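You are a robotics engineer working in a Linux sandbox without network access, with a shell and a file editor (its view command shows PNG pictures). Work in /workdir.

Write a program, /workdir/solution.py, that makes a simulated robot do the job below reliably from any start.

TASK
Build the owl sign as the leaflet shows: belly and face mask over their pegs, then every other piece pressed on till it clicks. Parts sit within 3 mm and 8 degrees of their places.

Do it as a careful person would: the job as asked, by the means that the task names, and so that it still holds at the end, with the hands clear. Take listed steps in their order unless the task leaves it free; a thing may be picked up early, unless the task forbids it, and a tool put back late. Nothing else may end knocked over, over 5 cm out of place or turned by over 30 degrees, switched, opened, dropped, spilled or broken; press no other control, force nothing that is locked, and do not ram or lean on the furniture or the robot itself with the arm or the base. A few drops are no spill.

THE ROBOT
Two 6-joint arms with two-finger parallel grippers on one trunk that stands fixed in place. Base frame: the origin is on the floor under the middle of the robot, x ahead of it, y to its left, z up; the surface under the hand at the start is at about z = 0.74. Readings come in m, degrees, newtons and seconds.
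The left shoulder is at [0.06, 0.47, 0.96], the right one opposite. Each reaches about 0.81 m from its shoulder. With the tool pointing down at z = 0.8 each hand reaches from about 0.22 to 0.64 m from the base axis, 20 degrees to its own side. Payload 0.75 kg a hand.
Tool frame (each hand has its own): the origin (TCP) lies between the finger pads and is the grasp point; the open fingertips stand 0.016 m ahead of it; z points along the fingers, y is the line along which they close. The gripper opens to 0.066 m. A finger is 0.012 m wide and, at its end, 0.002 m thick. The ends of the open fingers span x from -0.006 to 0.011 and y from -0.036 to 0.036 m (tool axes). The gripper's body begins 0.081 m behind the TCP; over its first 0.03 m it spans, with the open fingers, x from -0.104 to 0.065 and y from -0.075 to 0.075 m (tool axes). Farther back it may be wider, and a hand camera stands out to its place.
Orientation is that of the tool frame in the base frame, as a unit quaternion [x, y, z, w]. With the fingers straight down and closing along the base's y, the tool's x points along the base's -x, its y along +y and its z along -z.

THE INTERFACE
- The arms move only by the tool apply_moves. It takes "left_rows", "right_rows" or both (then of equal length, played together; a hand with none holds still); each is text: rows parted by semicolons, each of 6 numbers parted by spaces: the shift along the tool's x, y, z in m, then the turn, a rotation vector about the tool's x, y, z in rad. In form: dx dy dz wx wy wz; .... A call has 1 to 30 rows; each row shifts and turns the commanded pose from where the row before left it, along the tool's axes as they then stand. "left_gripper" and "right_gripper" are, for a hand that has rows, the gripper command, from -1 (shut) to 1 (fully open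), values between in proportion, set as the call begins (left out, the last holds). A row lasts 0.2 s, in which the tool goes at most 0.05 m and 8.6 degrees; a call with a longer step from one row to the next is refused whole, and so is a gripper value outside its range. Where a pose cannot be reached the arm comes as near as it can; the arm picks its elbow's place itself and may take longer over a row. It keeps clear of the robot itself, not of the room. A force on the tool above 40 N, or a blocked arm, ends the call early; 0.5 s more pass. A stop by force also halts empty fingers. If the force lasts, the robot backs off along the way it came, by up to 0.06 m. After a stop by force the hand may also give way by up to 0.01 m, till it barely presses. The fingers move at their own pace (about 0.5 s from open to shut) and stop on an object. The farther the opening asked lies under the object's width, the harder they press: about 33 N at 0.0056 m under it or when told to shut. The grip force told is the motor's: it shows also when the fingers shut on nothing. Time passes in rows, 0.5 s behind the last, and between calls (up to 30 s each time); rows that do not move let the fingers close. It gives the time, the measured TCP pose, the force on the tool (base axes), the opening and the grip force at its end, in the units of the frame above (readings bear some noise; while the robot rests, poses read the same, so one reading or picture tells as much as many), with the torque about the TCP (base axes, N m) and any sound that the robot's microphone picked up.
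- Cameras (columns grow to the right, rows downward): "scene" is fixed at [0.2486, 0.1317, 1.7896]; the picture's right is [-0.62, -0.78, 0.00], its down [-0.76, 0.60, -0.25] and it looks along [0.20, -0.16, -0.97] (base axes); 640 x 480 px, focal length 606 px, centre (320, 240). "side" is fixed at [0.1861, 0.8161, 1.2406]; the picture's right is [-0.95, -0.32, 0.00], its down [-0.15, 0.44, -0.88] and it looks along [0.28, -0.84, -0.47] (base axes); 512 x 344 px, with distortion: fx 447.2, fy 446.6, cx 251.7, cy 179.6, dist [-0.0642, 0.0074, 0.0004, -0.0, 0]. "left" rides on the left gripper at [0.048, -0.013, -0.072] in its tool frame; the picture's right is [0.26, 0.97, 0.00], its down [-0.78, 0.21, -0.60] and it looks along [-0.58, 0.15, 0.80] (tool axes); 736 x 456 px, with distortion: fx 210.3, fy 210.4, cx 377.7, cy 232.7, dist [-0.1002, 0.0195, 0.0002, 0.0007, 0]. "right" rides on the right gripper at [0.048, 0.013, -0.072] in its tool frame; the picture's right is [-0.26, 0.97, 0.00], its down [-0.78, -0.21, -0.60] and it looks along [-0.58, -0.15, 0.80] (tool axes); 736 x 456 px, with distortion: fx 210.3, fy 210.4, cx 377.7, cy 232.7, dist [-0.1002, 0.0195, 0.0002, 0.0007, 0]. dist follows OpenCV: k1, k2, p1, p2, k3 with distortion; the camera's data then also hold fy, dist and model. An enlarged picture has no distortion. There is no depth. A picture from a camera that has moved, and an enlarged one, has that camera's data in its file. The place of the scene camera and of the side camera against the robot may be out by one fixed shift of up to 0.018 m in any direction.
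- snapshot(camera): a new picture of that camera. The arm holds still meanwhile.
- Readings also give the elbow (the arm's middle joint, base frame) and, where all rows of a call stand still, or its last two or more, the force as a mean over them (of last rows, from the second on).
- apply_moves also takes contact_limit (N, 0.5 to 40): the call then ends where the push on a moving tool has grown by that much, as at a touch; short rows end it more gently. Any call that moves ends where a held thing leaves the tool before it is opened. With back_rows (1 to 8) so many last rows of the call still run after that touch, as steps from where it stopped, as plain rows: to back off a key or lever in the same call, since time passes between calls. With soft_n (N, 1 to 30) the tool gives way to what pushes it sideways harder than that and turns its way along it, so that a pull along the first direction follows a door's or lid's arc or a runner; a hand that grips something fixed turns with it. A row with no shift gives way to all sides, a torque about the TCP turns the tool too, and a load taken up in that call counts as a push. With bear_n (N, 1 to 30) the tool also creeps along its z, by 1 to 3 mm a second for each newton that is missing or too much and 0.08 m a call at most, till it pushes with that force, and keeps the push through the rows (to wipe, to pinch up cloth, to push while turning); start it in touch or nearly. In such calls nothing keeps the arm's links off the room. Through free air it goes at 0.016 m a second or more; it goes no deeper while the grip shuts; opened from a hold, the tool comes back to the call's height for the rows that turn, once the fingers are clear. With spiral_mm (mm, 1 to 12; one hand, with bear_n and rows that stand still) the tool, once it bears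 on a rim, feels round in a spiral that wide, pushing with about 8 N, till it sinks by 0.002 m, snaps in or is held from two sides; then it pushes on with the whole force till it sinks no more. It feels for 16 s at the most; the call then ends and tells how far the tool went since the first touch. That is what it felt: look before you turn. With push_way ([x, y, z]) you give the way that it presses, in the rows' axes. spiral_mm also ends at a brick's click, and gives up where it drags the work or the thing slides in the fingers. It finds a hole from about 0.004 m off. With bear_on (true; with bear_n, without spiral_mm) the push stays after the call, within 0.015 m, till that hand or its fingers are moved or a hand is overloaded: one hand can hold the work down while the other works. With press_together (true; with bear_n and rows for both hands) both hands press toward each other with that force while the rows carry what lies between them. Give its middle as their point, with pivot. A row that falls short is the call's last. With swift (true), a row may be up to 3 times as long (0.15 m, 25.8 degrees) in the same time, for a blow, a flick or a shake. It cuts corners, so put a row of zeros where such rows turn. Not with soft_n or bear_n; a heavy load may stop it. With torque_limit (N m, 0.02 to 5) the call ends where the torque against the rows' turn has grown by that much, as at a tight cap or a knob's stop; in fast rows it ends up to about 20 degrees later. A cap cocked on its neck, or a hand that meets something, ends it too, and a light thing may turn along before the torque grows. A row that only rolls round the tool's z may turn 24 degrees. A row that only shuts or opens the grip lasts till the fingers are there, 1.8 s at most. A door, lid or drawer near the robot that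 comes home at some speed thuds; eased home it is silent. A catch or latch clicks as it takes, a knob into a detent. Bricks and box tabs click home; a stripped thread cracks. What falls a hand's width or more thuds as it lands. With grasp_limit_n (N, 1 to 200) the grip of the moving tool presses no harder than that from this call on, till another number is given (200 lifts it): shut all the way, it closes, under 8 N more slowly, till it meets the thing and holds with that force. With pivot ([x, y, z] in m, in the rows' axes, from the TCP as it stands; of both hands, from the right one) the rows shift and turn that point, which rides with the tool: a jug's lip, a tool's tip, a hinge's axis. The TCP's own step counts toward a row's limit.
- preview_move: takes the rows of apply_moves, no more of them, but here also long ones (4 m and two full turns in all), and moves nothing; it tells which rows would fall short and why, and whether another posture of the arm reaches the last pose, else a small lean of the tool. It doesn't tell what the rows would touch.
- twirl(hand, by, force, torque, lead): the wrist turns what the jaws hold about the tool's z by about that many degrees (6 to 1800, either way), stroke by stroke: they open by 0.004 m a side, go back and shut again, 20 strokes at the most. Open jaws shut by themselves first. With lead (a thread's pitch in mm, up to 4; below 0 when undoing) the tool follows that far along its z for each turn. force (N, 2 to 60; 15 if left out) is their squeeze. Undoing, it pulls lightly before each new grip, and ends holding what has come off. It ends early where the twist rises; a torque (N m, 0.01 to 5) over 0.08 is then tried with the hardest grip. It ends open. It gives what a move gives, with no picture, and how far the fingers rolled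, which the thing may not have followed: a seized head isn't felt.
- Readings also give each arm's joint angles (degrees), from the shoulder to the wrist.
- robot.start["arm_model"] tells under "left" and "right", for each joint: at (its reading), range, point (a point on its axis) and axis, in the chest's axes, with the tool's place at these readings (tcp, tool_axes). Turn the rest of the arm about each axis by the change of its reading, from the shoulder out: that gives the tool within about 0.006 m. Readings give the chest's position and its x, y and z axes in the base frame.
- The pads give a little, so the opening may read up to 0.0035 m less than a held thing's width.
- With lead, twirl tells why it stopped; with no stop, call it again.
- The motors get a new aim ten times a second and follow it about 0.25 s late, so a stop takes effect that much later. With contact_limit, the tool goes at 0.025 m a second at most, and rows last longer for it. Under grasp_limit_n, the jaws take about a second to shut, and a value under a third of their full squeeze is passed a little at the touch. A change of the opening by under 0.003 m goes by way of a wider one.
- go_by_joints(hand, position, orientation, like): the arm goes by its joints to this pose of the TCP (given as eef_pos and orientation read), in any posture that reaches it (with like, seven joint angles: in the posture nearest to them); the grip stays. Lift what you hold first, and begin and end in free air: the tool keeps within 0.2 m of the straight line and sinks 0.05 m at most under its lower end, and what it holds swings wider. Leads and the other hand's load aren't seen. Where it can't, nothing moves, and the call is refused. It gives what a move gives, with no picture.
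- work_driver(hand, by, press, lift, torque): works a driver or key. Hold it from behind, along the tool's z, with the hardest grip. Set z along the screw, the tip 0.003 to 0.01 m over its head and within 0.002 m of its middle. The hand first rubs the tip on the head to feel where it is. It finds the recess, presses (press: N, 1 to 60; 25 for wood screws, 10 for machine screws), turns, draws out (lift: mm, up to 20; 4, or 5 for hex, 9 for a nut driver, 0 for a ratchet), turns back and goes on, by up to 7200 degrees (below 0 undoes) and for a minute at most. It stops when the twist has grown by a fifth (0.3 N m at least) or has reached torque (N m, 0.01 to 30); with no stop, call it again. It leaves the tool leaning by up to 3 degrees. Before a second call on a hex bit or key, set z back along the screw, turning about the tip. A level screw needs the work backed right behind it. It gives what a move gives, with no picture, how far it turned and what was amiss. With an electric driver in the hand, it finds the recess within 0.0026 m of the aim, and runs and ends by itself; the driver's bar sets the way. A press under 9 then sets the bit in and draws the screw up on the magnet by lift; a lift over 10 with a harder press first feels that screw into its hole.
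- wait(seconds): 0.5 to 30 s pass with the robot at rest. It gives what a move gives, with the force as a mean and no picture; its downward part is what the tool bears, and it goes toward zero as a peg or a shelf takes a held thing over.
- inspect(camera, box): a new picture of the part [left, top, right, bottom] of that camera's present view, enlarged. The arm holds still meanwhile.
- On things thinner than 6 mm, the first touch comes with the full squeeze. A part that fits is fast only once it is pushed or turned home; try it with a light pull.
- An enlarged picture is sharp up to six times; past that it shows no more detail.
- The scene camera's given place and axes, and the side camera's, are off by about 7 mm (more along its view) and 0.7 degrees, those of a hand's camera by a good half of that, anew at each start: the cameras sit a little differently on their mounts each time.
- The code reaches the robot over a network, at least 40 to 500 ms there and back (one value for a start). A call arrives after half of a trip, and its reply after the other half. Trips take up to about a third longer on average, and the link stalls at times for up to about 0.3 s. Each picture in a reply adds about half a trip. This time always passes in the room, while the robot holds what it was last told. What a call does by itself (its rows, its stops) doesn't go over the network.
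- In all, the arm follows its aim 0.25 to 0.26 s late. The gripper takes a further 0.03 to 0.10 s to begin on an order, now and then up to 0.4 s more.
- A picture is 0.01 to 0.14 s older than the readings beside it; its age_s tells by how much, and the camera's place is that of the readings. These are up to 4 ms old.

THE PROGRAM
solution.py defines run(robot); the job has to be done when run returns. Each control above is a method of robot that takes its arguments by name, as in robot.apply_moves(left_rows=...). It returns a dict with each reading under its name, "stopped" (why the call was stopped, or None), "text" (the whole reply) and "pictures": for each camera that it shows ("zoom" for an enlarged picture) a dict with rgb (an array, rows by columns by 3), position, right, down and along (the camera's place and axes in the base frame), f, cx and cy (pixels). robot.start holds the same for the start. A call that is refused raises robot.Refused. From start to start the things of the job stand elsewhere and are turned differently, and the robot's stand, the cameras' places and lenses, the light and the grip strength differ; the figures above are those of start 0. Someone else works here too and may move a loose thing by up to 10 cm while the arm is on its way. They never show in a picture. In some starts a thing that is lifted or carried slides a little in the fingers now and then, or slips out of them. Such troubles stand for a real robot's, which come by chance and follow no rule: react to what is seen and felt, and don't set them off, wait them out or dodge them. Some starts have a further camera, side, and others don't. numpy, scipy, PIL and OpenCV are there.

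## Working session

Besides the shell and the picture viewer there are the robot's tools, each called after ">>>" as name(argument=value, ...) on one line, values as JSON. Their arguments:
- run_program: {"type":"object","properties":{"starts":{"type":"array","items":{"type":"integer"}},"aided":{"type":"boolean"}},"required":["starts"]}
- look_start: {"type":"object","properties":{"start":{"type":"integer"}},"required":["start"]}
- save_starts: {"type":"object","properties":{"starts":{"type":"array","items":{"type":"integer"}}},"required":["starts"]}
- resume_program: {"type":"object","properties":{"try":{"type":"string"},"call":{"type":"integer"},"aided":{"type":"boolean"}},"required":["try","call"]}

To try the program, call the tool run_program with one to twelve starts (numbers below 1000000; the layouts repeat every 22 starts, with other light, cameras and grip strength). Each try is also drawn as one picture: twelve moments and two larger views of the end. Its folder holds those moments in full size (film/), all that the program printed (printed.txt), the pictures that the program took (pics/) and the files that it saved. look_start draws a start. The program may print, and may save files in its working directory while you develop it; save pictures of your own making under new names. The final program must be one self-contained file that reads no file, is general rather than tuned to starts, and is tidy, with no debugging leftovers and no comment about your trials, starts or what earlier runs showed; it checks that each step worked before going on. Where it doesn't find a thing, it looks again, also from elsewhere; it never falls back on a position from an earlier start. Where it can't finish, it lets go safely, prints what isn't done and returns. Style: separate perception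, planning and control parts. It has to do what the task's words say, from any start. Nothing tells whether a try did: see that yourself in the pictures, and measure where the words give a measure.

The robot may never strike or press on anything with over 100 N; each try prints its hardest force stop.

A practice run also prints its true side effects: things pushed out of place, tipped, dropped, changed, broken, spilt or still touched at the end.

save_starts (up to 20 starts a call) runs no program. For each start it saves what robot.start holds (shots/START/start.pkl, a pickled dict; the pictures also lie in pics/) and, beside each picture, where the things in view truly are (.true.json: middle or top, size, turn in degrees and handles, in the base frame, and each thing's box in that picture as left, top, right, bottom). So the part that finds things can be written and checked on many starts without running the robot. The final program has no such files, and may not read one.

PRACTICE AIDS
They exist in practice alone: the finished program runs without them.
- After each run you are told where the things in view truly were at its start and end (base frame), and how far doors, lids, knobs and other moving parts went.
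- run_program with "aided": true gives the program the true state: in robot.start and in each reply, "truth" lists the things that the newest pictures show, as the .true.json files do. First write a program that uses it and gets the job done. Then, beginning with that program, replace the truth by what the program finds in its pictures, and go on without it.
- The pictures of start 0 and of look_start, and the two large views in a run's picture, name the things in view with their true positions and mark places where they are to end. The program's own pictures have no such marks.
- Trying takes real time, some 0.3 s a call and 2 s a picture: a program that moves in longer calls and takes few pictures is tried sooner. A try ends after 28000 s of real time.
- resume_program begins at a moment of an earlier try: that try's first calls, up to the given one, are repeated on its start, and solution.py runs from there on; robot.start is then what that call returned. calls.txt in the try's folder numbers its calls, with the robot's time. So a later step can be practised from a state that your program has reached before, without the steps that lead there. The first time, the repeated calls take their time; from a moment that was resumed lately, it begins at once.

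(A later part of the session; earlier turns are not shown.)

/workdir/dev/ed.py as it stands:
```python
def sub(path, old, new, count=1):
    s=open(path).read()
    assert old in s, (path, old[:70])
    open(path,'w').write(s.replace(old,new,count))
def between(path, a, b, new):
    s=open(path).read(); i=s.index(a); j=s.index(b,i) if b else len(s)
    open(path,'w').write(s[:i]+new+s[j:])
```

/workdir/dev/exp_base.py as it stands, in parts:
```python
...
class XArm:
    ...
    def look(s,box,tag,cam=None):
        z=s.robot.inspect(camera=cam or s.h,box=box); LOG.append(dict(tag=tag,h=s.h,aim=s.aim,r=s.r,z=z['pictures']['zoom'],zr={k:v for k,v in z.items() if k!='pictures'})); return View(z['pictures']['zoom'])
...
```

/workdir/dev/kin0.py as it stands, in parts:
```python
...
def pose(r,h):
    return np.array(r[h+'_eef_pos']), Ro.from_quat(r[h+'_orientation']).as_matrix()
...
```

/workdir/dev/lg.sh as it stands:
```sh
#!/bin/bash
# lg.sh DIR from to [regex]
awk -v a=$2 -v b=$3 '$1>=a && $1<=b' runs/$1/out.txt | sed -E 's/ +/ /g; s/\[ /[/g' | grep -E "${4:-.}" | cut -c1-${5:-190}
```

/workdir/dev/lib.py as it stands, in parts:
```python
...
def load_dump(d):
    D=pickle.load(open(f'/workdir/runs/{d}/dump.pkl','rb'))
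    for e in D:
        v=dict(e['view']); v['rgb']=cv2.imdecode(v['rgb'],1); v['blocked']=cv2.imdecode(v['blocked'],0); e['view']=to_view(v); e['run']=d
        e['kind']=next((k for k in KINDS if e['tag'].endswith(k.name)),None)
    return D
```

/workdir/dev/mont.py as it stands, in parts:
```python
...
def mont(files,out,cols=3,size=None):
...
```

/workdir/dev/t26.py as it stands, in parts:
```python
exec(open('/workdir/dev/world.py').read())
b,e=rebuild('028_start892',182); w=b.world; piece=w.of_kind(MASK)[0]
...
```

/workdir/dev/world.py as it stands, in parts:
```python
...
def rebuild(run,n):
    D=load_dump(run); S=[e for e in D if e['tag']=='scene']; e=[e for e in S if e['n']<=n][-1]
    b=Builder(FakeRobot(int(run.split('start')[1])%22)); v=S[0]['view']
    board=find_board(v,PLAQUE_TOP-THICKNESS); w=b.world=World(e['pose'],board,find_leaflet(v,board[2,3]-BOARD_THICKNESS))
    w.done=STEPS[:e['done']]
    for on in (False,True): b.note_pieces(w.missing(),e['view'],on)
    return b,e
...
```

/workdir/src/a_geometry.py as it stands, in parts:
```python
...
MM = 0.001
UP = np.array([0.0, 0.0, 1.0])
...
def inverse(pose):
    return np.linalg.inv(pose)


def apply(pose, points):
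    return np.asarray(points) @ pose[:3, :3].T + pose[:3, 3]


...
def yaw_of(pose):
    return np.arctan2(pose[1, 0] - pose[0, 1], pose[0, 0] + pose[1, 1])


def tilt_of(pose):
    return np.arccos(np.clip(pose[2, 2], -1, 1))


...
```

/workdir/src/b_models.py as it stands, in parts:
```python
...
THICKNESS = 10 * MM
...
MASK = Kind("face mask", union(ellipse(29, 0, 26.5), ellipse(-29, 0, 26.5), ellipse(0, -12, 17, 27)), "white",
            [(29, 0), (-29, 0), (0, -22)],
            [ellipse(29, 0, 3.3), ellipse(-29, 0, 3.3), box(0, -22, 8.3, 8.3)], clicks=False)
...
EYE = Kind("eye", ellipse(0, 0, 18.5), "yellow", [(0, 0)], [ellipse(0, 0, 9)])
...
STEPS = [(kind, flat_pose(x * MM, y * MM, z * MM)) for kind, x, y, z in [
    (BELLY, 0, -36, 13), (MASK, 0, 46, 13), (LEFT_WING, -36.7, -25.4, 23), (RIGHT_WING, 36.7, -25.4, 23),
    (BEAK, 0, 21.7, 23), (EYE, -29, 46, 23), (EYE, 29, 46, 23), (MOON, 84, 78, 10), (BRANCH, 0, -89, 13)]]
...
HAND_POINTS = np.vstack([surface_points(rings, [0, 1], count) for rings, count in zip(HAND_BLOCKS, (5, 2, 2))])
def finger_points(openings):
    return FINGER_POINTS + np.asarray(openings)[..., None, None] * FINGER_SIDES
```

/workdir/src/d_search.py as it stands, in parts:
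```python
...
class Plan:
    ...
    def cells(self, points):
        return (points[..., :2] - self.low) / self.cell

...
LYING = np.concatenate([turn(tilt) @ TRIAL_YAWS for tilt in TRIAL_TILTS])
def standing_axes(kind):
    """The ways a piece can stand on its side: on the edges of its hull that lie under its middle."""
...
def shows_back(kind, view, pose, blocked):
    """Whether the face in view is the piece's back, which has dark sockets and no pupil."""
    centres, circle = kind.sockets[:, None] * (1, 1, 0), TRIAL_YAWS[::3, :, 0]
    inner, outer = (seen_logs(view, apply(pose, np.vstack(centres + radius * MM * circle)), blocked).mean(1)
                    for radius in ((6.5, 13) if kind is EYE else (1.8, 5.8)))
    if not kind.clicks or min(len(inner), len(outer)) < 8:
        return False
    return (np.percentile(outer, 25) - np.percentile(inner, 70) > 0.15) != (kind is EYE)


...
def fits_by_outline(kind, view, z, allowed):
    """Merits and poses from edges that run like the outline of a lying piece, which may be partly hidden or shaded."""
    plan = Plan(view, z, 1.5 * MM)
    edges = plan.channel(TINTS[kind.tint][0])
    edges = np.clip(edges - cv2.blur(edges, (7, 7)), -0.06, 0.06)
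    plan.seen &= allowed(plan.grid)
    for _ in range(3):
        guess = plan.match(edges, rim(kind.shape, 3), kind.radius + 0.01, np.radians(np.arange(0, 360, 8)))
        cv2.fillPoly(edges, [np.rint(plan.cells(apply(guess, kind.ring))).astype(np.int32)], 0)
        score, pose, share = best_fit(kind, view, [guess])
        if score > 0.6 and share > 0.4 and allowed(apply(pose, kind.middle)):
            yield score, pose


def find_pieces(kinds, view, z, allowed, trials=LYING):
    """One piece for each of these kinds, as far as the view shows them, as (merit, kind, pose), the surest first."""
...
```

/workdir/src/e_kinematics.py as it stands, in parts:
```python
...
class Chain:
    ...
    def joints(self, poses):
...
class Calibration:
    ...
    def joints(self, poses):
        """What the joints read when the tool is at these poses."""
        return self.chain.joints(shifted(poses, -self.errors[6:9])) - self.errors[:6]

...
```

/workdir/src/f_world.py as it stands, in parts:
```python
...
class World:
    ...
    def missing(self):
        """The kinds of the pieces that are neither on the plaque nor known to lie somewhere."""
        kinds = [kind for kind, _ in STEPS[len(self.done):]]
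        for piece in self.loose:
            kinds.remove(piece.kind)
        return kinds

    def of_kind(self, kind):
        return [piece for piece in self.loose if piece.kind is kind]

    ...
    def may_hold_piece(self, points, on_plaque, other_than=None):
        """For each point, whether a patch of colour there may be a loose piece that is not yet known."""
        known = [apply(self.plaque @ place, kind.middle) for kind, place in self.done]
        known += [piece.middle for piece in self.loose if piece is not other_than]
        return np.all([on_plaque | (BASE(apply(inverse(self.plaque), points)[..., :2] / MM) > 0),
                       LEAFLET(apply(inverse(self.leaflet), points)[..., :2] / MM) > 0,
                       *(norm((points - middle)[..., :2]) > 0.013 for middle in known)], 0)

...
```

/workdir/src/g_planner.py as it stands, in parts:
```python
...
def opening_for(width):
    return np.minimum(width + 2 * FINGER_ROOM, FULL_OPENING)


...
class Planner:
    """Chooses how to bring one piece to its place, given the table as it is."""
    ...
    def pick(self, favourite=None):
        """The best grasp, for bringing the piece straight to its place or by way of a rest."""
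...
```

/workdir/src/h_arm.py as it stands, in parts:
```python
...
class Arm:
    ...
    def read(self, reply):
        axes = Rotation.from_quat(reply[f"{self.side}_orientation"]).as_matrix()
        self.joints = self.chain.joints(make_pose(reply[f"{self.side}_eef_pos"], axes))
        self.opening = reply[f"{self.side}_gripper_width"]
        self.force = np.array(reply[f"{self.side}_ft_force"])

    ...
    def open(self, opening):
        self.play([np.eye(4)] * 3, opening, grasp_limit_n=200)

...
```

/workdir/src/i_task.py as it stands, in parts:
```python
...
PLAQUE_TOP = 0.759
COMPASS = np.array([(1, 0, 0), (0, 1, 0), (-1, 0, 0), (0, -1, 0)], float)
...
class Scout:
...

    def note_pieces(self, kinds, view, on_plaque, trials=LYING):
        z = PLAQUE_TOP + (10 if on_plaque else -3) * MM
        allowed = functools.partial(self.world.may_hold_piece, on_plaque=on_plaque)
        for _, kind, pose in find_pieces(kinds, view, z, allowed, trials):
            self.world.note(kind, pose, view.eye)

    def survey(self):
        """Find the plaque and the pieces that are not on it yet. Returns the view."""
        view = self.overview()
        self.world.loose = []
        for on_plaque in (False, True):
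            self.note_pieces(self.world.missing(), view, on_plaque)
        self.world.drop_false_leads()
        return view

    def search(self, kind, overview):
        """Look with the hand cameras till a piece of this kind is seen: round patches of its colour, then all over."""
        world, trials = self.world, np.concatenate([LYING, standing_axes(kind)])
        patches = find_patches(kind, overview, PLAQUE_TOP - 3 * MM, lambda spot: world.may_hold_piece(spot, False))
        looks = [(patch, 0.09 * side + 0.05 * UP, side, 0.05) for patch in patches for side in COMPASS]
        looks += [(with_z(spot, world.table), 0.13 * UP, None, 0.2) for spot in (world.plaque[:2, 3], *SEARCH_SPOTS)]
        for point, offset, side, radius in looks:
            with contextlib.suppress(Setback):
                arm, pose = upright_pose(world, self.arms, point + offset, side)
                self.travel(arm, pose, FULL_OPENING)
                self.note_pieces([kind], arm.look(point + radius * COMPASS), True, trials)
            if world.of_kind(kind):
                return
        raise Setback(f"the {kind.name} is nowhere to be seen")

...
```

```bash
cd /workdir; cat > /tmp/e1.py <<'EOF'
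exec(open('dev/ed.py').read())
sub('src/d_search.py','''    return (np.percentile(outer, 25) - np.percentile(inner, 70) > 0.15) != (kind is EYE)
''','''    if kind is EYE:
        return np.median(outer) - np.median(inner) < 0.15
    return np.percentile(outer, 25) - np.percentile(inner, 70) > 0.15
''')
sub('src/d_search.py','''        cv2.fillPoly(edges, [np.rint(plan.cells(apply(guess, kind.ring))).astype(np.int32)], 0)
''','''        edges[kind.shape(apply(inverse(guess), plan.grid)[..., :2] / MM) < 5] = 0
''')
EOF
python3 /tmp/e1.py; sed -n 1,171p src/b_models.py
```

```text
# ----------------------------------------------------------------------------
# The kit: shapes in millimetres, with z = 0 on a thing's coloured top
# ----------------------------------------------------------------------------

THICKNESS = 10 * MM
PEG_LENGTH = 8 * MM


class Face:
    """A level face of one colour, and the edge of it that pictures show."""

    def __init__(self, shape, top, bottom, edge=None):
        self.shape, self.top, self.bottom, self.edge = shape, top, bottom, edge or shape


class Model:
    """Points and outward normals along the edges of a thing's faces, and along the foot of its wall.

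    The colour of the top runs down the outer wall by the height of the band. Edges that face a rare way weigh more.
    """

    def __init__(self, faces, extent, spacing, shade, feet, band=0.0):
        self.shade, self.floor = shade, -band
        rows = []
        for number, face in enumerate(faces):
            for rank, border in enumerate(sorted(outlines(face.edge, extent, spacing), key=len, reverse=True)):
                normals = unit(slope(face.edge, border))
                aside = 0.5 * normals[:, ::-1] * (-1, 1)
                smooth = np.sum(unit(slope(face.edge, border + aside))
                                * unit(slope(face.edge, border - aside)), 1) > 0.85
                for is_foot in range(2 if feet and rank == 0 else 1):
                    height, paint = (face.bottom, 0) if is_foot else (face.top, band * (rank == 0))
                    rows += [(*point * MM, height * MM, *normal, 0, number, paint, is_foot)
                             for point, normal in zip(border[smooth], normals[smooth])]
        rows = np.array(rows)
        self.points, self.normals, self.face_index = rows[:, :3], rows[:, 3:6], rows[:, 6].astype(int)
        self.band, self.is_foot = rows[:, 7], rows[:, 8] > 0
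        squares = self.normals[:, :2] ** 2
        self.weights = np.mean(squares / squares.mean(0), 1) * np.where(self.is_foot, 0.3, 1.0)
        axis = np.arange(-extent, extent, 2 * spacing)
        grid = np.stack(np.meshgrid(axis, axis), -1).reshape(-1, 2)
        self.inner_points = [with_z(grid[face.shape(grid) < -2.5], face.top) * MM for face in faces]
        self.neighbours = np.array([np.argsort(norm(self.inner_points[face] - point))[:21]
                                    for face, point in zip(self.face_index, self.points)])

    def top_at(self, place):
        """A sparser model of the top alone, moved to this place."""
        moved, keep = copy.copy(self), np.flatnonzero(~self.is_foot)[::3]
        for name in ("points", "normals", "face_index", "band", "is_foot", "weights", "neighbours"):
            setattr(moved, name, getattr(self, name)[keep])
        moved.points, moved.normals = apply(place, moved.points), moved.normals @ place[:3, :3].T
        moved.inner_points = [apply(place, points) for points in self.inner_points]
        moved.floor = self.floor + place[2, 3]
        return moved


class Kind:
    """One sort of piece: its outline, colour, sockets, engraved lines, and the outline that fingers meet."""

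    def __init__(self, name, shape, tint, sockets, cuts=(), lines=(), clicks=True, felt=None):
        self.name, self.shape, self.tint, self.clicks = name, shape, tint, clicks
        self.engraving = with_z(np.reshape(lines, (-1, 2)), 0.0) * MM
        self.sockets = with_z(sockets, -10.0) * MM
        self.model = Model([Face(without(shape, *cuts), 0, -10)], 80, 1.0, 0.35, feet=True, band=2 * MM * clicks)
        self.ring, self.felt_ring = (with_z(outlines(s, 80, 2.0)[0], 0.0) * MM for s in (shape, felt or shape))
        self.middle, self.area = centroid(self.ring[:, :2] / MM)
        self.middle = with_z(self.middle, 0.0) * MM
        self.radius = norm(self.ring - self.middle).max()

    def solid(self, pose):
        """The lower and the upper ring of the piece at this pose."""
        return apply(pose, np.stack([self.ring - THICKNESS * UP, self.ring]))


WING_SHAPE = polygon([(-6, 27), (0.2, 27.8), (8.1, 13.6), (8.3, -12.9), (0, -31), (-5.7, -20.4), (-9.6, 9)], 8)
FEATHERS = np.array([np.linspace(a, b, 10) for x, tip in ((-8, -3.7), (-1, -0.2), (6, 3.3))
                     for a, b in (((x, 19), (x + 2.5, -3)), ((x + 2.5, -3), (tip, -25.5)))])
SCALLOPS = [(x + 4.7 * np.cos(a), y - 4.7 * np.sin(a)) for a in np.linspace(0.3, np.pi - 0.3, 7)
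            for x, y in ((-11, 8.3), (0, 8.3), (11, 8.3), (-16, -1.7), (-5.5, -1.7), (5.5, -1.7), (16, -1.7))]
BELLY = Kind("belly", ellipse(0, 0, 26, 33), "white", [(0, 16), (0, -16)],
             [ellipse(0, 16, 3.3), ellipse(0, -16, 3.3)], SCALLOPS, clicks=False)
MASK = Kind("face mask", union(ellipse(29, 0, 26.5), ellipse(-29, 0, 26.5), ellipse(0, -12, 17, 27)), "white",
            [(29, 0), (-29, 0), (0, -22)],
            [ellipse(29, 0, 3.3), ellipse(-29, 0, 3.3), box(0, -22, 8.3, 8.3)], clicks=False)
RIGHT_WING = Kind("right wing", WING_SHAPE, "orange", [(0.3, 15.4), (0.3, -18.6)], lines=FEATHERS)
LEFT_WING = Kind("left wing", mirrored(WING_SHAPE), "orange", [(-0.3, 15.4), (-0.3, -18.6)],
                 lines=FEATHERS * (-1, 1))
BEAK = Kind("beak", polygon([(0, 12.84), (9.92, 7.69), (0, -13.04), (-9.92, 7.69)], 1.69), "red", [(0, 2.3)])
EYE = Kind("eye", ellipse(0, 0, 18.5), "yellow", [(0, 0)], [ellipse(0, 0, 9)])
MOON = Kind("moon", without(ellipse(0, 0, 20), ellipse(-16.72, 5.71, 16.43)), "white", [(8, 0)],
            felt=without(ellipse(0, 0, 20), ellipse(-22.9, 7.8, 16.43)))
BRANCH = Kind("branch", union(box(0, 0, 150, 20, 8), polygon([(53.8, 6), (70, 17)], 4)), "green",
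              [(-52, 0), (36, 0)])
KINDS = (BELLY, MASK, LEFT_WING, RIGHT_WING, BEAK, EYE, MOON, BRANCH)

EAR = polygon([(39.3, 78.2), (64, 100), (64, 44.4)])
BODY = union(ellipse(0, 46, 64, 40), ellipse(0, -18, 50, 64), EAR, mirrored(EAR))
BAR = box(-4, -89, 130, 12, 5)
BASE = box(0, 0, 216, 220, 20)
PADS = [box(x, -27, 14, 56, 6) for x in (-37, 37)]
STARS = union(*[star(x, y, radius + 0.25, 0.43) for x, y, radius in
                [(-85, 85, 7), (0, 99, 4), (-88, 20, 5), (90, 12, 6), (-82, -50, 6), (86, -40, 4)]])
SKY = without(BASE, BODY, BAR)
PLAQUE = Model([Face(SKY, 0, -10, BASE), Face(SKY, 0, 0, lambda p: -STARS(p)), Face(BODY, 3, 0), Face(BAR, 3, 0)],
               115, 2.0, 0.7, feet=False)

PEGS = [(ellipse(x, y, 3), top) for x, y, top in
        [(-29, 46, 21), (29, 46, 21), (0, -20, 11), (0, -52, 11), (-37, -10, 21), (-37, -44, 21), (37, -10, 21),
         (37, -44, 21), (-52, -89, 11), (36, -89, 11)]] + [(box(0, 24, 8, 8), 21), (box(92, 78, 8, 8), 8)]
BOARD = box(0, 0, 270, 680)
LEAFLET = box(125, 0, 250, 420)

# The leaflet's steps: each piece, and where its top ends up on the plaque.
STEPS = [(kind, flat_pose(x * MM, y * MM, z * MM)) for kind, x, y, z in [
    (BELLY, 0, -36, 13), (MASK, 0, 46, 13), (LEFT_WING, -36.7, -25.4, 23), (RIGHT_WING, 36.7, -25.4, 23),
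    (BEAK, 0, 21.7, 23), (EYE, -29, 46, 23), (EYE, 29, 46, 23), (MOON, 84, 78, 10), (BRANCH, 0, -89, 13)]]


def prism(shape, extent, bottom, top, spacing=3.0):
    ring = outlines(shape, extent, spacing)[0]
    return np.stack([with_z(ring, float(bottom)), with_z(ring, float(top))]) * MM


def slab(x, y, bottom, top):
    ring = [(x[0], y[0]), (x[1], y[0]), (x[1], y[1]), (x[0], y[1])]
    return np.stack([with_z(ring, bottom), with_z(ring, top)]) * MM


PLAQUE_LAYERS = [prism(BASE, 115, -10, 0, 8), prism(BODY, 115, 0, 3), prism(BAR, 115, 0, 3)]
PLAQUE_STUDS = [prism(pad, 60, 3, 13) for pad in PADS] + [prism(peg, 100, 0, top) for peg, top in PEGS]
BOARD_THICKNESS = 9 * MM
BOARD_SLAB = slab((-135, 135), (-340, 340), -9.0, 0.0)
LEAFLET_HALF_WIDTH, LEAFLET_SLOPE = 0.215, 0.3


def mounted(plaque, done):
    """The solids that stand on the plaque at this pose once these steps are done."""
    return [apply(plaque, stud) for stud in PLAQUE_STUDS] + [kind.solid(plaque @ place) for kind, place in done]


# The gripper in the tool frame. Each finger is a wedge whose end is a short edge along x.
FULL_OPENING = 0.066
TIP = np.array([3, 0, 16]) * MM
TIP_HALF_WIDTH = 5 * MM
FINGER_SECTIONS = [((16, -2, 8, 0, 2), (-40, -21, 20, 4, 25)), ((-38, -21, 20, 4, 27), (-58, -21, 24, 4, 30)),
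                   ((-58, -30, 10, 4, 40), (-70, -60, 10, 4, 60))]
HAND_BLOCKS = [slab((-104, 65), (-75, 75), -81.0, -111.0), slab((35, 62), (-30, 30), -62.0, -81.0),
               slab((-60, 60), (-60, 60), -111.0, -240.0)]


def finger_solids(opening):
    return [np.array([[(x, side * (opening / 2 / MM + y), z) for x, y in ((x0, y0), (x1, y0), (x1, y1), (x0, y1))]
                      for z, x0, x1, y0, y1 in section]) * MM for section in FINGER_SECTIONS for side in (-1, 1)]


def surface_points(rings, fractions, per_side):
    """Points on the walls of a four-sided solid."""
    levels = rings[0] + np.reshape(fractions, (-1, 1, 1)) * (rings[1] - rings[0])
    steps = np.arange(per_side)[:, None, None, None] / per_side
    return (levels + steps * (np.roll(levels, 1, 1) - levels)).reshape(-1, 3)


FINGER_POINTS = np.vstack([surface_points(rings, [0, 0.06, 0.15, 0.3, 0.55, 1], 2) for rings in finger_solids(0)[:2]])
FINGER_SIDES = np.repeat([[0, -0.5, 0], [0, 0.5, 0]], len(FINGER_POINTS) // 2, 0)
HAND_POINTS = np.vstack([surface_points(rings, [0, 1], count) for rings, count in zip(HAND_BLOCKS, (5, 2, 2))])


def finger_points(openings):
    return FINGER_POINTS + np.asarray(openings)[..., None, None] * FINGER_SIDES
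```

```bash
cd /workdir; cat > /tmp/e2.py <<'EOF'
exec(open('dev/ed.py').read())
sub('src/i_task.py','''    def note_pieces(self, kinds, view, on_plaque, trials=LYING):
        z = PLAQUE_TOP + (10 if on_plaque else -3) * MM
        allowed = functools.partial(self.world.may_hold_piece, on_plaque=on_plaque)
''','''    def note_pieces(self, kinds, view, z, trials=LYING):
        """Take note of the pieces whose tops are at about this height."""
        allowed = functools.partial(self.world.may_hold_piece, on_plaque=z > PLAQUE_TOP)
''')
sub('src/i_task.py','''        for on_plaque in (False, True):
            self.note_pieces(self.world.missing(), view, on_plaque)
''','''        for z in (PLAQUE_TOP - 3 * MM, PLAQUE_TOP + THICKNESS):
            self.note_pieces(self.world.missing(), view, z)
''')
sub('src/i_task.py','''        looks = [(patch, 0.09 * side + 0.05 * UP, side, 0.05) for patch in patches for side in COMPASS]
''','''        looks = [(patch, 0.09 * side + 0.05 * UP, side, kind.radius + 0.03) for patch in patches for side in COMPASS]
''')
sub('src/i_task.py','''                self.note_pieces([kind], arm.look(point + radius * COMPASS), True, trials)
            if world.of_kind(kind):
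                return
''','''                view = arm.look(point + radius * COMPASS)
                for z in (PLAQUE_TOP, world.table + THICKNESS, PLAQUE_TOP + 13 * MM):
                    self.note_pieces([kind], view, z, trials)
                    if world.of_kind(kind):
                        return
''')
sub('dev/world.py',"for on in (False,True): b.note_pieces(w.missing(),e['view'],on)","for z in (.756,.769): b.note_pieces(w.missing(),e['view'],z)")
EOF
python3 /tmp/e2.py
cat > dev/t33.py <<'EOF'
exec(open('/workdir/dev/world.py').read())
b,e=rebuild('039_start1103',127); w=b.world
print([(p.kind.name,(p.middle*1e3).round(),round(np.degrees(tilt_of(p.pose)))) for p in w.loose])
print([ (t['name'],t['centre'],t['yaw'],t['tilt']) for t in e['truth'] if 'mask' in t['name']])
ims=[]
for x in load_dump('039_start1103'):
    if x['n'] in (117,127,130,132,136) and x['tag'].split()[0] in ('find','scene'):
        w.loose=[p for p in w.loose if p.kind is not MASK]
        out=[]
        for z in (.759,.75,.772):
            t=time.process_time()
            r=find_pieces([MASK],x['view'],z,lambda p:w.may_hold_piece(p,z>.759),np.concatenate([LYING,standing_axes(MASK)]))
            out.append([(round(m,2),(apply(p,k.middle)*1e3).round(),round(np.degrees(yaw_of(p))),round(np.degrees(tilt_of(p)))) for m,k,p in r]+[round(time.process_time()-t,1)])
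        print(x['n'],x['tag'],out)
        ims.append(x['view'].rgb.astype(np.uint8)[:,:,::-1])
mont(ims[:6],'view/a.jpg',3,(490,304))
EOF
python3 dev/t33.py
```

```text
[('left wing', array([451., 360., 759.]), 14), ('right wing', array([ 313., -208.,  753.]), 7), ('moon', array([691., 218., 750.]), 1), ('eye', array([ 412., -305.,  759.]), 2), ('eye', array([ 339., -283.,  759.]), 29), ('beak', array([290., -29., 753.]), 22), ('branch', array([ 620., -244.,  759.]), 11), ('face mask', array([205.,  50., 751.]), 2)]
[('owl face mask', [0.213, 0.053, 0.745], -28.0, 0)]
117 find face mask [[5.1], [4.8], [5.4]]
127 scene [[(np.float64(0.77), array([205.,  50., 747.]), -29, 2), 5.7], [(np.float64(0.77), array([205.,  50., 745.]), -29, 1), 5.1], [(np.float64(0.77), array([205.,  50., 750.]), -29, 2), 4.5]]
130 find face mask [[(np.float64(0.89), array([204.,  51., 751.]), -29, 0), 4.8], [(np.float64(0.89), array([204.,  51., 751.]), -29, 0), 4.2], [4.0]]
132 find face mask [[(np.float64(0.97), array([204.,  50., 751.]), -29, 0), 4.2], [(np.float64(0.97), array([204.,  50., 751.]), -29, 0), 3.8], [3.7]]
136 find face mask [[(np.float64(0.86), array([204.,  51., 751.]), -29, 0), 3.8], [(np.float64(0.86), array([204.,  51., 751.]), -29, 0), 3.5], [(np.float64(0.86), array([204.,  51., 751.]), -29, 0), 5.0]]
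```

View /workdir/view/a.jpg

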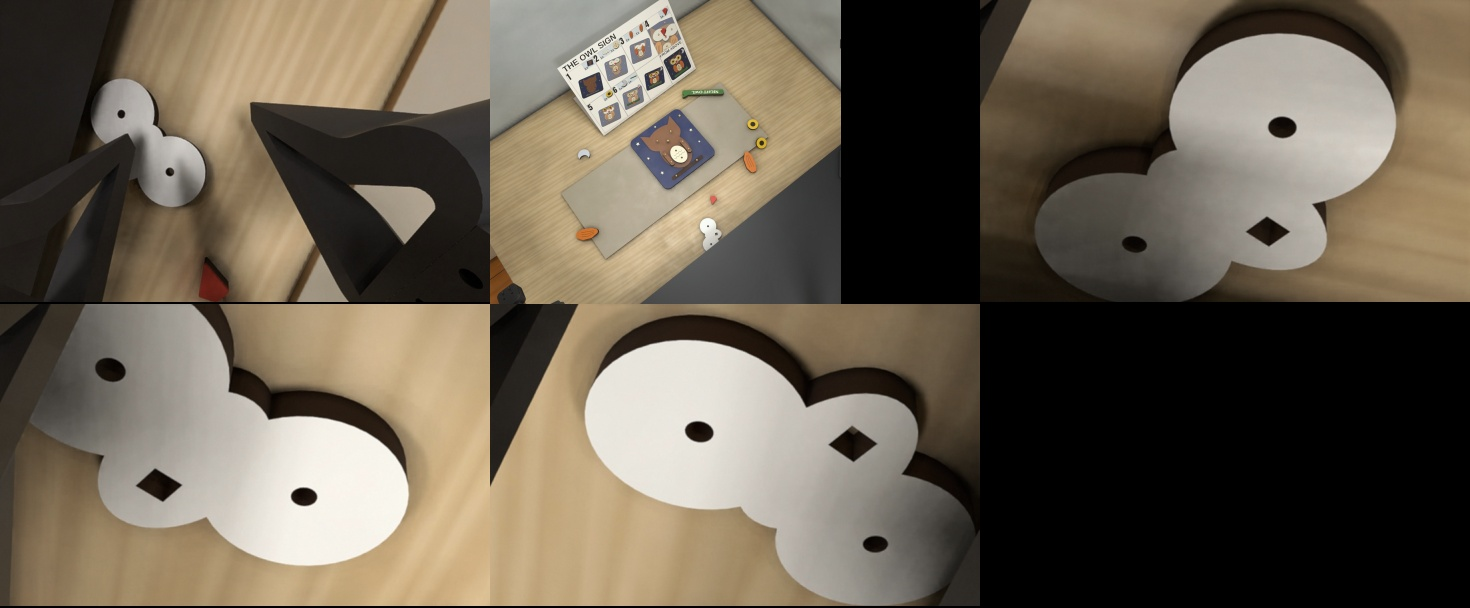

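```bash
cd /workdir; cat > dev/t34.py <<'EOF'
exec(open('/workdir/dev/world.py').read())
b,e=rebuild('039_start1103',127); w=b.world
p=w.of_kind(MASK)[0]
pl=Planner(w,b.arms,p,STEPS[1][1]); k=pl.pick()
print(k.cost,k.arm and k.arm.side, k.pose[:3,3]*1e3 if k.arm else None, np.degrees(k.arm.calibration.joints(k.pose)).round() if k.arm else None)
if k.arm:
    h=apply(k.pose,HAND_POINTS); print('hand x min',h[:,0].min(), h[np.argmin(h[:,0])], 'fingers', apply(k.pose,finger_points(opening_for(k.width)))[:,0].min())
EOF
python3 dev/t34.py; cat src/e_kinematics.py
```

```text
6.309452780731208 right [239.83  34.83 757.04] [58. 55. 67. 39. 67. 64.]
hand x min 0.2013065149099542 [ 0.2  -0.03  0.86] fingers 0.21168789011689532


# ----------------------------------------------------------------------------
# Planning: the arms' kinematics
# ----------------------------------------------------------------------------

WRIST_TO_TOOL = np.array([[0.0, 0, 1], [0, 1, 0], [-1, 0, 0]])
ELBOW_OFFSET = np.arctan2(0.06, 0.3)
PLATFORM_FRONT, PLATFORM_TOP = 0.2, 0.82


def about(axis, angles):
    """Turns about the x, y or z axis, one for each angle."""
    angles = np.asarray(angles, float)
    i, j = (axis + 1) % 3, (axis + 2) % 3
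    matrices = np.zeros(angles.shape + (3, 3))
    matrices[..., axis, axis] = 1
    matrices[..., i, i] = matrices[..., j, j] = np.cos(angles)
    matrices[..., j, i], matrices[..., i, j] = np.sin(angles), -np.sin(angles)
    return matrices


def tool_axes(heading, lean):
    """Fingers down, leaning toward the heading; with a lean above 0 the camera is on the low side."""
    return about(2, heading) @ about(1, -np.asarray(lean)) @ np.diag([-1.0, 1, -1])


class Chain:
    """Waist, shoulder, elbow, forearm roll, wrist pitch and wrist roll of one arm."""

    def __init__(self, model, chest):
        points = np.array(model["point"]) + chest
        self.shoulder = points[1]
        self.upper, self.fore = norm(points[3] - points[1]), norm(points[5] - points[3])
        self.hand = norm(np.array(model["tcp"]) + chest - points[5])
        self.limits = np.radians(np.delete(model["range"], 2, 0))

    def forward(self, joints):
        waist, shoulder, elbow, roll, pitch, twist = np.moveaxis(joints, -1, 0)
        upper = about(2, waist) @ about(1, shoulder + ELBOW_OFFSET - np.pi / 2)
        fore = about(2, waist) @ about(1, shoulder + elbow - np.pi / 2)
        axes = fore @ about(0, roll) @ about(1, pitch) @ about(0, twist) @ WRIST_TO_TOOL
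        position = self.shoulder + self.upper * upper[..., 0] + self.fore * fore[..., 0] + self.hand * axes[..., 2]
        return make_pose(position, axes)

    def joints(self, poses):
        wrist = poses[..., :3, 3] - self.hand * poses[..., :3, 2] - self.shoulder
        waist = np.arctan2(wrist[..., 1], wrist[..., 0])
        bend = np.arccos(np.clip((norm(wrist) ** 2 - self.upper ** 2 - self.fore ** 2)
                                 / (2 * self.upper * self.fore), -1, 1))
        rise = (np.arctan2(wrist[..., 2], norm(wrist[..., :2]))
                + np.arctan2(self.fore * np.sin(bend), self.upper + self.fore * np.cos(bend)))
        fore = about(2, waist) @ about(1, bend - rise)
        m = np.swapaxes(fore, -1, -2) @ poses[..., :3, :3] @ WRIST_TO_TOOL.T
        return np.stack([waist, np.pi / 2 - rise - ELBOW_OFFSET, bend + ELBOW_OFFSET,
                         np.arctan2(m[..., 1, 0], -m[..., 2, 0]), np.arccos(np.clip(m[..., 0, 0], -1, 1)),
                         np.arctan2(m[..., 0, 1], m[..., 0, 2])], -1)

    def strain(self, joints):
        """A cost that grows as postures near the arm's bounds; it is infinite for those beyond."""
        hand = apply_each(self.forward(joints), HAND_POINTS)
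        gap = np.maximum(hand[..., 0] - PLATFORM_FRONT, hand[..., 2] - PLATFORM_TOP).min(-1)
        joints = np.degrees(joints)
        bend, roll, pitch = joints[..., 2] - np.degrees(ELBOW_OFFSET), np.abs(joints[..., 3]), joints[..., 4]
        margin = np.minimum(joints - np.degrees(self.limits[:, 0]), np.degrees(self.limits[:, 1]) - joints).min(-1)
        cost = (np.maximum(50 - bend, 0) / 22) ** 2 + (np.maximum(32 - pitch, 0) / 11) ** 2 + (roll / 70) ** 2
        cost += (np.maximum(14 - margin, 0) / 6) ** 2 + (np.maximum(0.03 - gap, 0) / 0.012) ** 2
        return np.where((bend > 16) & (pitch > 11) & (roll < 105) & (margin > 1.5) & (gap > 0.012), cost, np.inf)


class Calibration:
    """The errors of an arm's joint readings, base and camera mount, learnt from views of the plaque."""

    SPREAD = np.r_[np.radians([1.5, 0.7, 0.7, 4, 4, 4]), [20 * MM] * 3, [4 * MM] * 3, np.radians([0.4] * 3)]
    NOISE = np.r_[[0.4 * MM] * 3, np.radians([0.12] * 3)]

    def __init__(self, chain, given_mount):
        self.chain, self.given_mount = chain, given_mount
        self.forget()

    def forget(self):
        self.errors, self.sightings = np.zeros(15), []

    @property
    def mount(self):
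        return nudged(self.given_mount, self.errors[9:])

    def tool(self, joints):
        """Where the tool is at these joint readings."""
        return shifted(self.chain.forward(joints + self.errors[:6]), self.errors[6:9])

    def joints(self, poses):
        """What the joints read when the tool is at these poses."""
        return self.chain.joints(shifted(poses, -self.errors[6:9])) - self.errors[:6]

    def learn(self, joints, seen, plaque):
        """Add a sighting of the plaque in the camera's frame. Returns the worst misfit, in units of the noise."""
        self.sightings.append((joints, seen, plaque))

        def misfits(scaled):
            self.errors = scaled * self.SPREAD
            gaps = [difference(self.tool(q) @ self.mount @ local, known) for q, local, known in self.sightings]
            return np.r_[np.ravel(gaps / self.NOISE), scaled]
        return np.abs(misfits(least_squares(misfits, self.errors / self.SPREAD).x)).max()
```

```bash
cd /workdir; grep -n "=== \|TEXT" runs/039_start1105/out.txt | sed -E 's/ +/ /g' | cut -c1-100 | sed -n 14,40p
```

```text
290: 287 589.0 === STEP eye
341: 339 702.4 TEXT ['heard: snap'] None
346: 342 707.9 === DONE eye
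347: 342 707.9 === STEP eye
393: 389 788.9 TEXT ['stopped in row 5 (right hand): the arm was blocked (hand on something outside)
395: 389 788.9 === SETBACK eye the right arm did not get through: stopped in row 5 (right hand): the
400: 394 797.3 TEXT ['stopped in row 3 (right hand): the arm was blocked; the commanded pose is now 
406: 398 803.9 TEXT ['heard: pop'] None
412: 402 811.5 === STEP eye
443: 435 868.0 === DONE eye
492: 493 973.6 TEXT ['heard: snap'] None
567: 567 1094.9 === STEP moon
600: 602 1159.1 TEXT ['heard: snap'] None
605: 605 1164.4 === DONE moon
606: 605 1164.4 === STEP branch
638: 642 1242.4 TEXT ['heard: snap'] None
643: 645 1248.8 === DONE branch
```

```bash
cd /workdir; dev/lg.sh 039_start1105 372 402 . 200; grep -h "relax" runs/039_start110[0-2]/out.txt | sed -E 's/ +/ /g' | cut -c1-110 | head -12
```

```text
 372 764.8 cr r approach<hover err [0.1 -1.1 -1.4 -0.1 0.2 -0.3] F [-4.1 -4.3 0.7] w 35.8
 373 766.0 cr r approach<hover err [0.1 0.6 -0.7 0.1 -0.2 0.1] F [-1.1 -1.1 1. ] w 35.8
 374 767.1 cr r lower<put_on err [0.2 1.1 6. 0.3 -0.3 0.2] F [-0.3 -0.9 1.5] w 35.8
 375 768.3 cr r lower<put_on err [-0.3 0.1 2.5 0. 0. 0.3] F [-2.6 -3.6 2. ] w 35.8
 376 769.5 cr r lower<put_on err [0.1 0.1 -0. 0.1 0.1 0. ] F [-2.2 -0.9 1.5] w 35.8
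 376 769.5 lower put_on left -0.0
 377 770.9 cr r press<put_on err [511.6 43.2 787. ] F [-4. -4.4 4. ] w 35.8
 378 772.2 cr r press<put_on err [511.7 43.6 786.9] F [-4.3 -3.7 4.8] w 35.8
 379 773.5 cr r press<put_on err [511.7 43.7 785.8] F [-8.9 -8.8 8.7] w 35.8
 380 774.9 cr r press<put_on err [512.2 44.4 785.8] F [-5.7 -7.2 9.3] w 35.8
 381 776.2 cr r press<put_on err [513.1 45.2 785.7] F [-7.6 -7.5 10.1] w 35.8
 382 777.6 cr r press<put_on err [513.7 45.8 785.5] F [-8. -8. 13.9] w 35.8
 383 778.9 cr r press<put_on err [513.9 46. 785.4] F [-8.1 -10.6 15.3] w 35.8
 384 780.3 cr r press<put_on err [514.8 47. 785.3] F [-9.6 -11.3 18.2] w 35.8
 385 781.4 relax r moved [0. 0.3 0.3 -0. 0.1 -0.1] F [-1.8 -3. 4. ]
 386 783.4 mv r rise<put_on<mount p [510.9 42.3 788. ] err [-3.9 -5. -17.6 -1.6 0.6 0.5] F [3. 3.6 -6.2] w 35.8
 387 785.3 mv r rise<put_on<mount p [510.6 44. 792.2] err [-4.2 -3.2 -13.4 -1.2 1. 0.7] F [4.8 4.3 -7.7] w 35.8
 388 787.1 mv r rise<put_on<mount p [516.3 48.6 801.9] err [1.5 1.4 -3.7 0.3 -0.2 -0.1] F [7.6 8. -8.6] w 35.8
 389 788.9 TEXT ['stopped in row 5 (right hand): the arm was blocked (hand on something outside); the commanded pose is now the measured one'] stopped in row 5 (right hand): the arm was blocked (hand 
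 389 788.9 mv r travel<hover<put_on p [506.1 38.3 786.5] err [-5. -4.4 -32.6 -2.1 1.8 -0.2] F [1.1 0.4 -0.4] w 35.8
 389 788.9 === SETBACK eye the right arm did not get through: stopped in row 5 (right hand): the arm was blocked (hand on something outside); the commanded pose is now the measured one
 390 790.0 relax r moved [0.1 0.1 0. -0.1 -0.1 0.1] F [2.1 2.1 -1.7]
 391 791.9 mv r rise<recover<persist p [502.8 35.1 788.5] err [-3.3 -3.3 -18. -1.4 0.9 0.5] F [4.4 3.8 -6.6] w 35.8
 392 793.9 mv r rise<recover<persist p [503.1 34.8 788.3] err [-3. -3.7 -18.3 -1.3 0.7 0.4] F [9.6 11. -9.5] w 35.8
 393 795.9 mv r rise<recover<persist p [502. 34.2 788. ] err [-4.1 -4.2 -18.6 -1.3 1.2 -0.1] F [8.9 8.2 -11.6] w 35.8
 394 797.3 TEXT ['stopped in row 3 (right hand): the arm was blocked; the commanded pose is now the measured one'] stopped in row 3 (right hand): the arm was blocked; the commanded pose is now the mea
 394 797.3 mv r travel<lay_down<recover p [499.8 32.1 787. ] err [-23.9 291.1 4.1 -5.6 1.7 -52.9] F [-2.4 -3.2 3.6] w 35.8
 395 798.6 cr r lower<recover err [0.8 0.6 80.2 0.2 -0.2 -0.2] F [-0.3 -1.4 -1.1] w 35.8
 396 800.0 cr r lower<recover err [1.1 1.2 79.8 0.5 -0.3 -0.4] F [-1. -2.6 1.9] w 35.8
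 397 801.3 cr r lower<recover err [1.6 1.6 79.7 0.6 -0.6 -0.3] F [-3.3 -3.1 4.4] w 35.8
 397 801.3 lower recover left 79.7
 398 803.9 TEXT ['heard: pop'] None
 398 803.9 open r moved [1.2 -1. 0.1 0.1 -0.1 -0. ] F [-2. -1. -0.6] w 45.7
 399 805.1 relax r moved [1.4 1. 0.7 0.3 -0.4 -0.3] F [2.5 1. -1. ]
 400 807.8 mv r rise<let_go<recover p [502.4 31.5 827. ] err [-1.7 -2.2 -5.5 -0.5 0.5 -0.1] F [-0.1 0.1 -2.4] w 45.7
 401 809.2 open r moved [1.4 0.9 3.5 0.3 -0.3 0.1] F [2.4 3.9 -2.4] w 50.8
 402 811.5 mv r rise<recover<persist p [503.9 32. 860.7] err [0.1 -0.5 0.2 -0.3 -0.2 0. ] F [-0.6 0.3 -2.6] w 50.8
 402 811.5 === STEP eye
 16 28.2 relax l moved [ 0.2 -0.3 0.5 -0. 0. 0.3] F [-0.5 1.2 0. ]
 100 203.8 relax l moved [0.2 0.2 0.3 0.1 0.1 0. ] F [0.1 0.9 1.6]
 141 270.5 relax l moved [-0.1 0.2 0.1 0.2 -0. 0. ] F [-0.8 1.3 -0.8]
 181 338.8 relax l moved [0. 0.3 0.4 0.1 0.1 0. ] F [-0.3 0.4 2.3]
 218 408.4 relax r moved [ 0.4 -1.8 0.1 -0.5 -0. -0. ] F [-2.1 -2.2 -1. ]
 257 482.3 relax r moved [-0.4 -0.6 -0.1 -0.1 0.1 -0. ] F [-0.7 -2.4 -0.3]
 296 559.2 relax r moved [ 0.1 0.1 0. 0.2 0. -0.2] F [-0.7 0.6 -0.1]
 334 625.1 relax r moved [ 1. 1.1 1.7 0.1 -0.2 0.1] F [0.9 0.8 0.2]
 375 697.2 relax l moved [ 0.2 0.2 0.1 0.1 -0.2 -0.2] F [ 2.6 -5.5 2. ]
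 414 772.3 relax r moved [ 0. -0.3 0.2 -0.1 -0.1 0. ] F [0.4 2.1 0.8]
 429 798.6 relax r moved [ 0.2 -0. 1.8 0. 0.3 0. ] F [-1.5 -3.3 0.3]
 78 163.9 relax l moved [ 0.1 0.1 0.1 -0. 0. -0. ] F [ 0. 0.2 -0.3]
```

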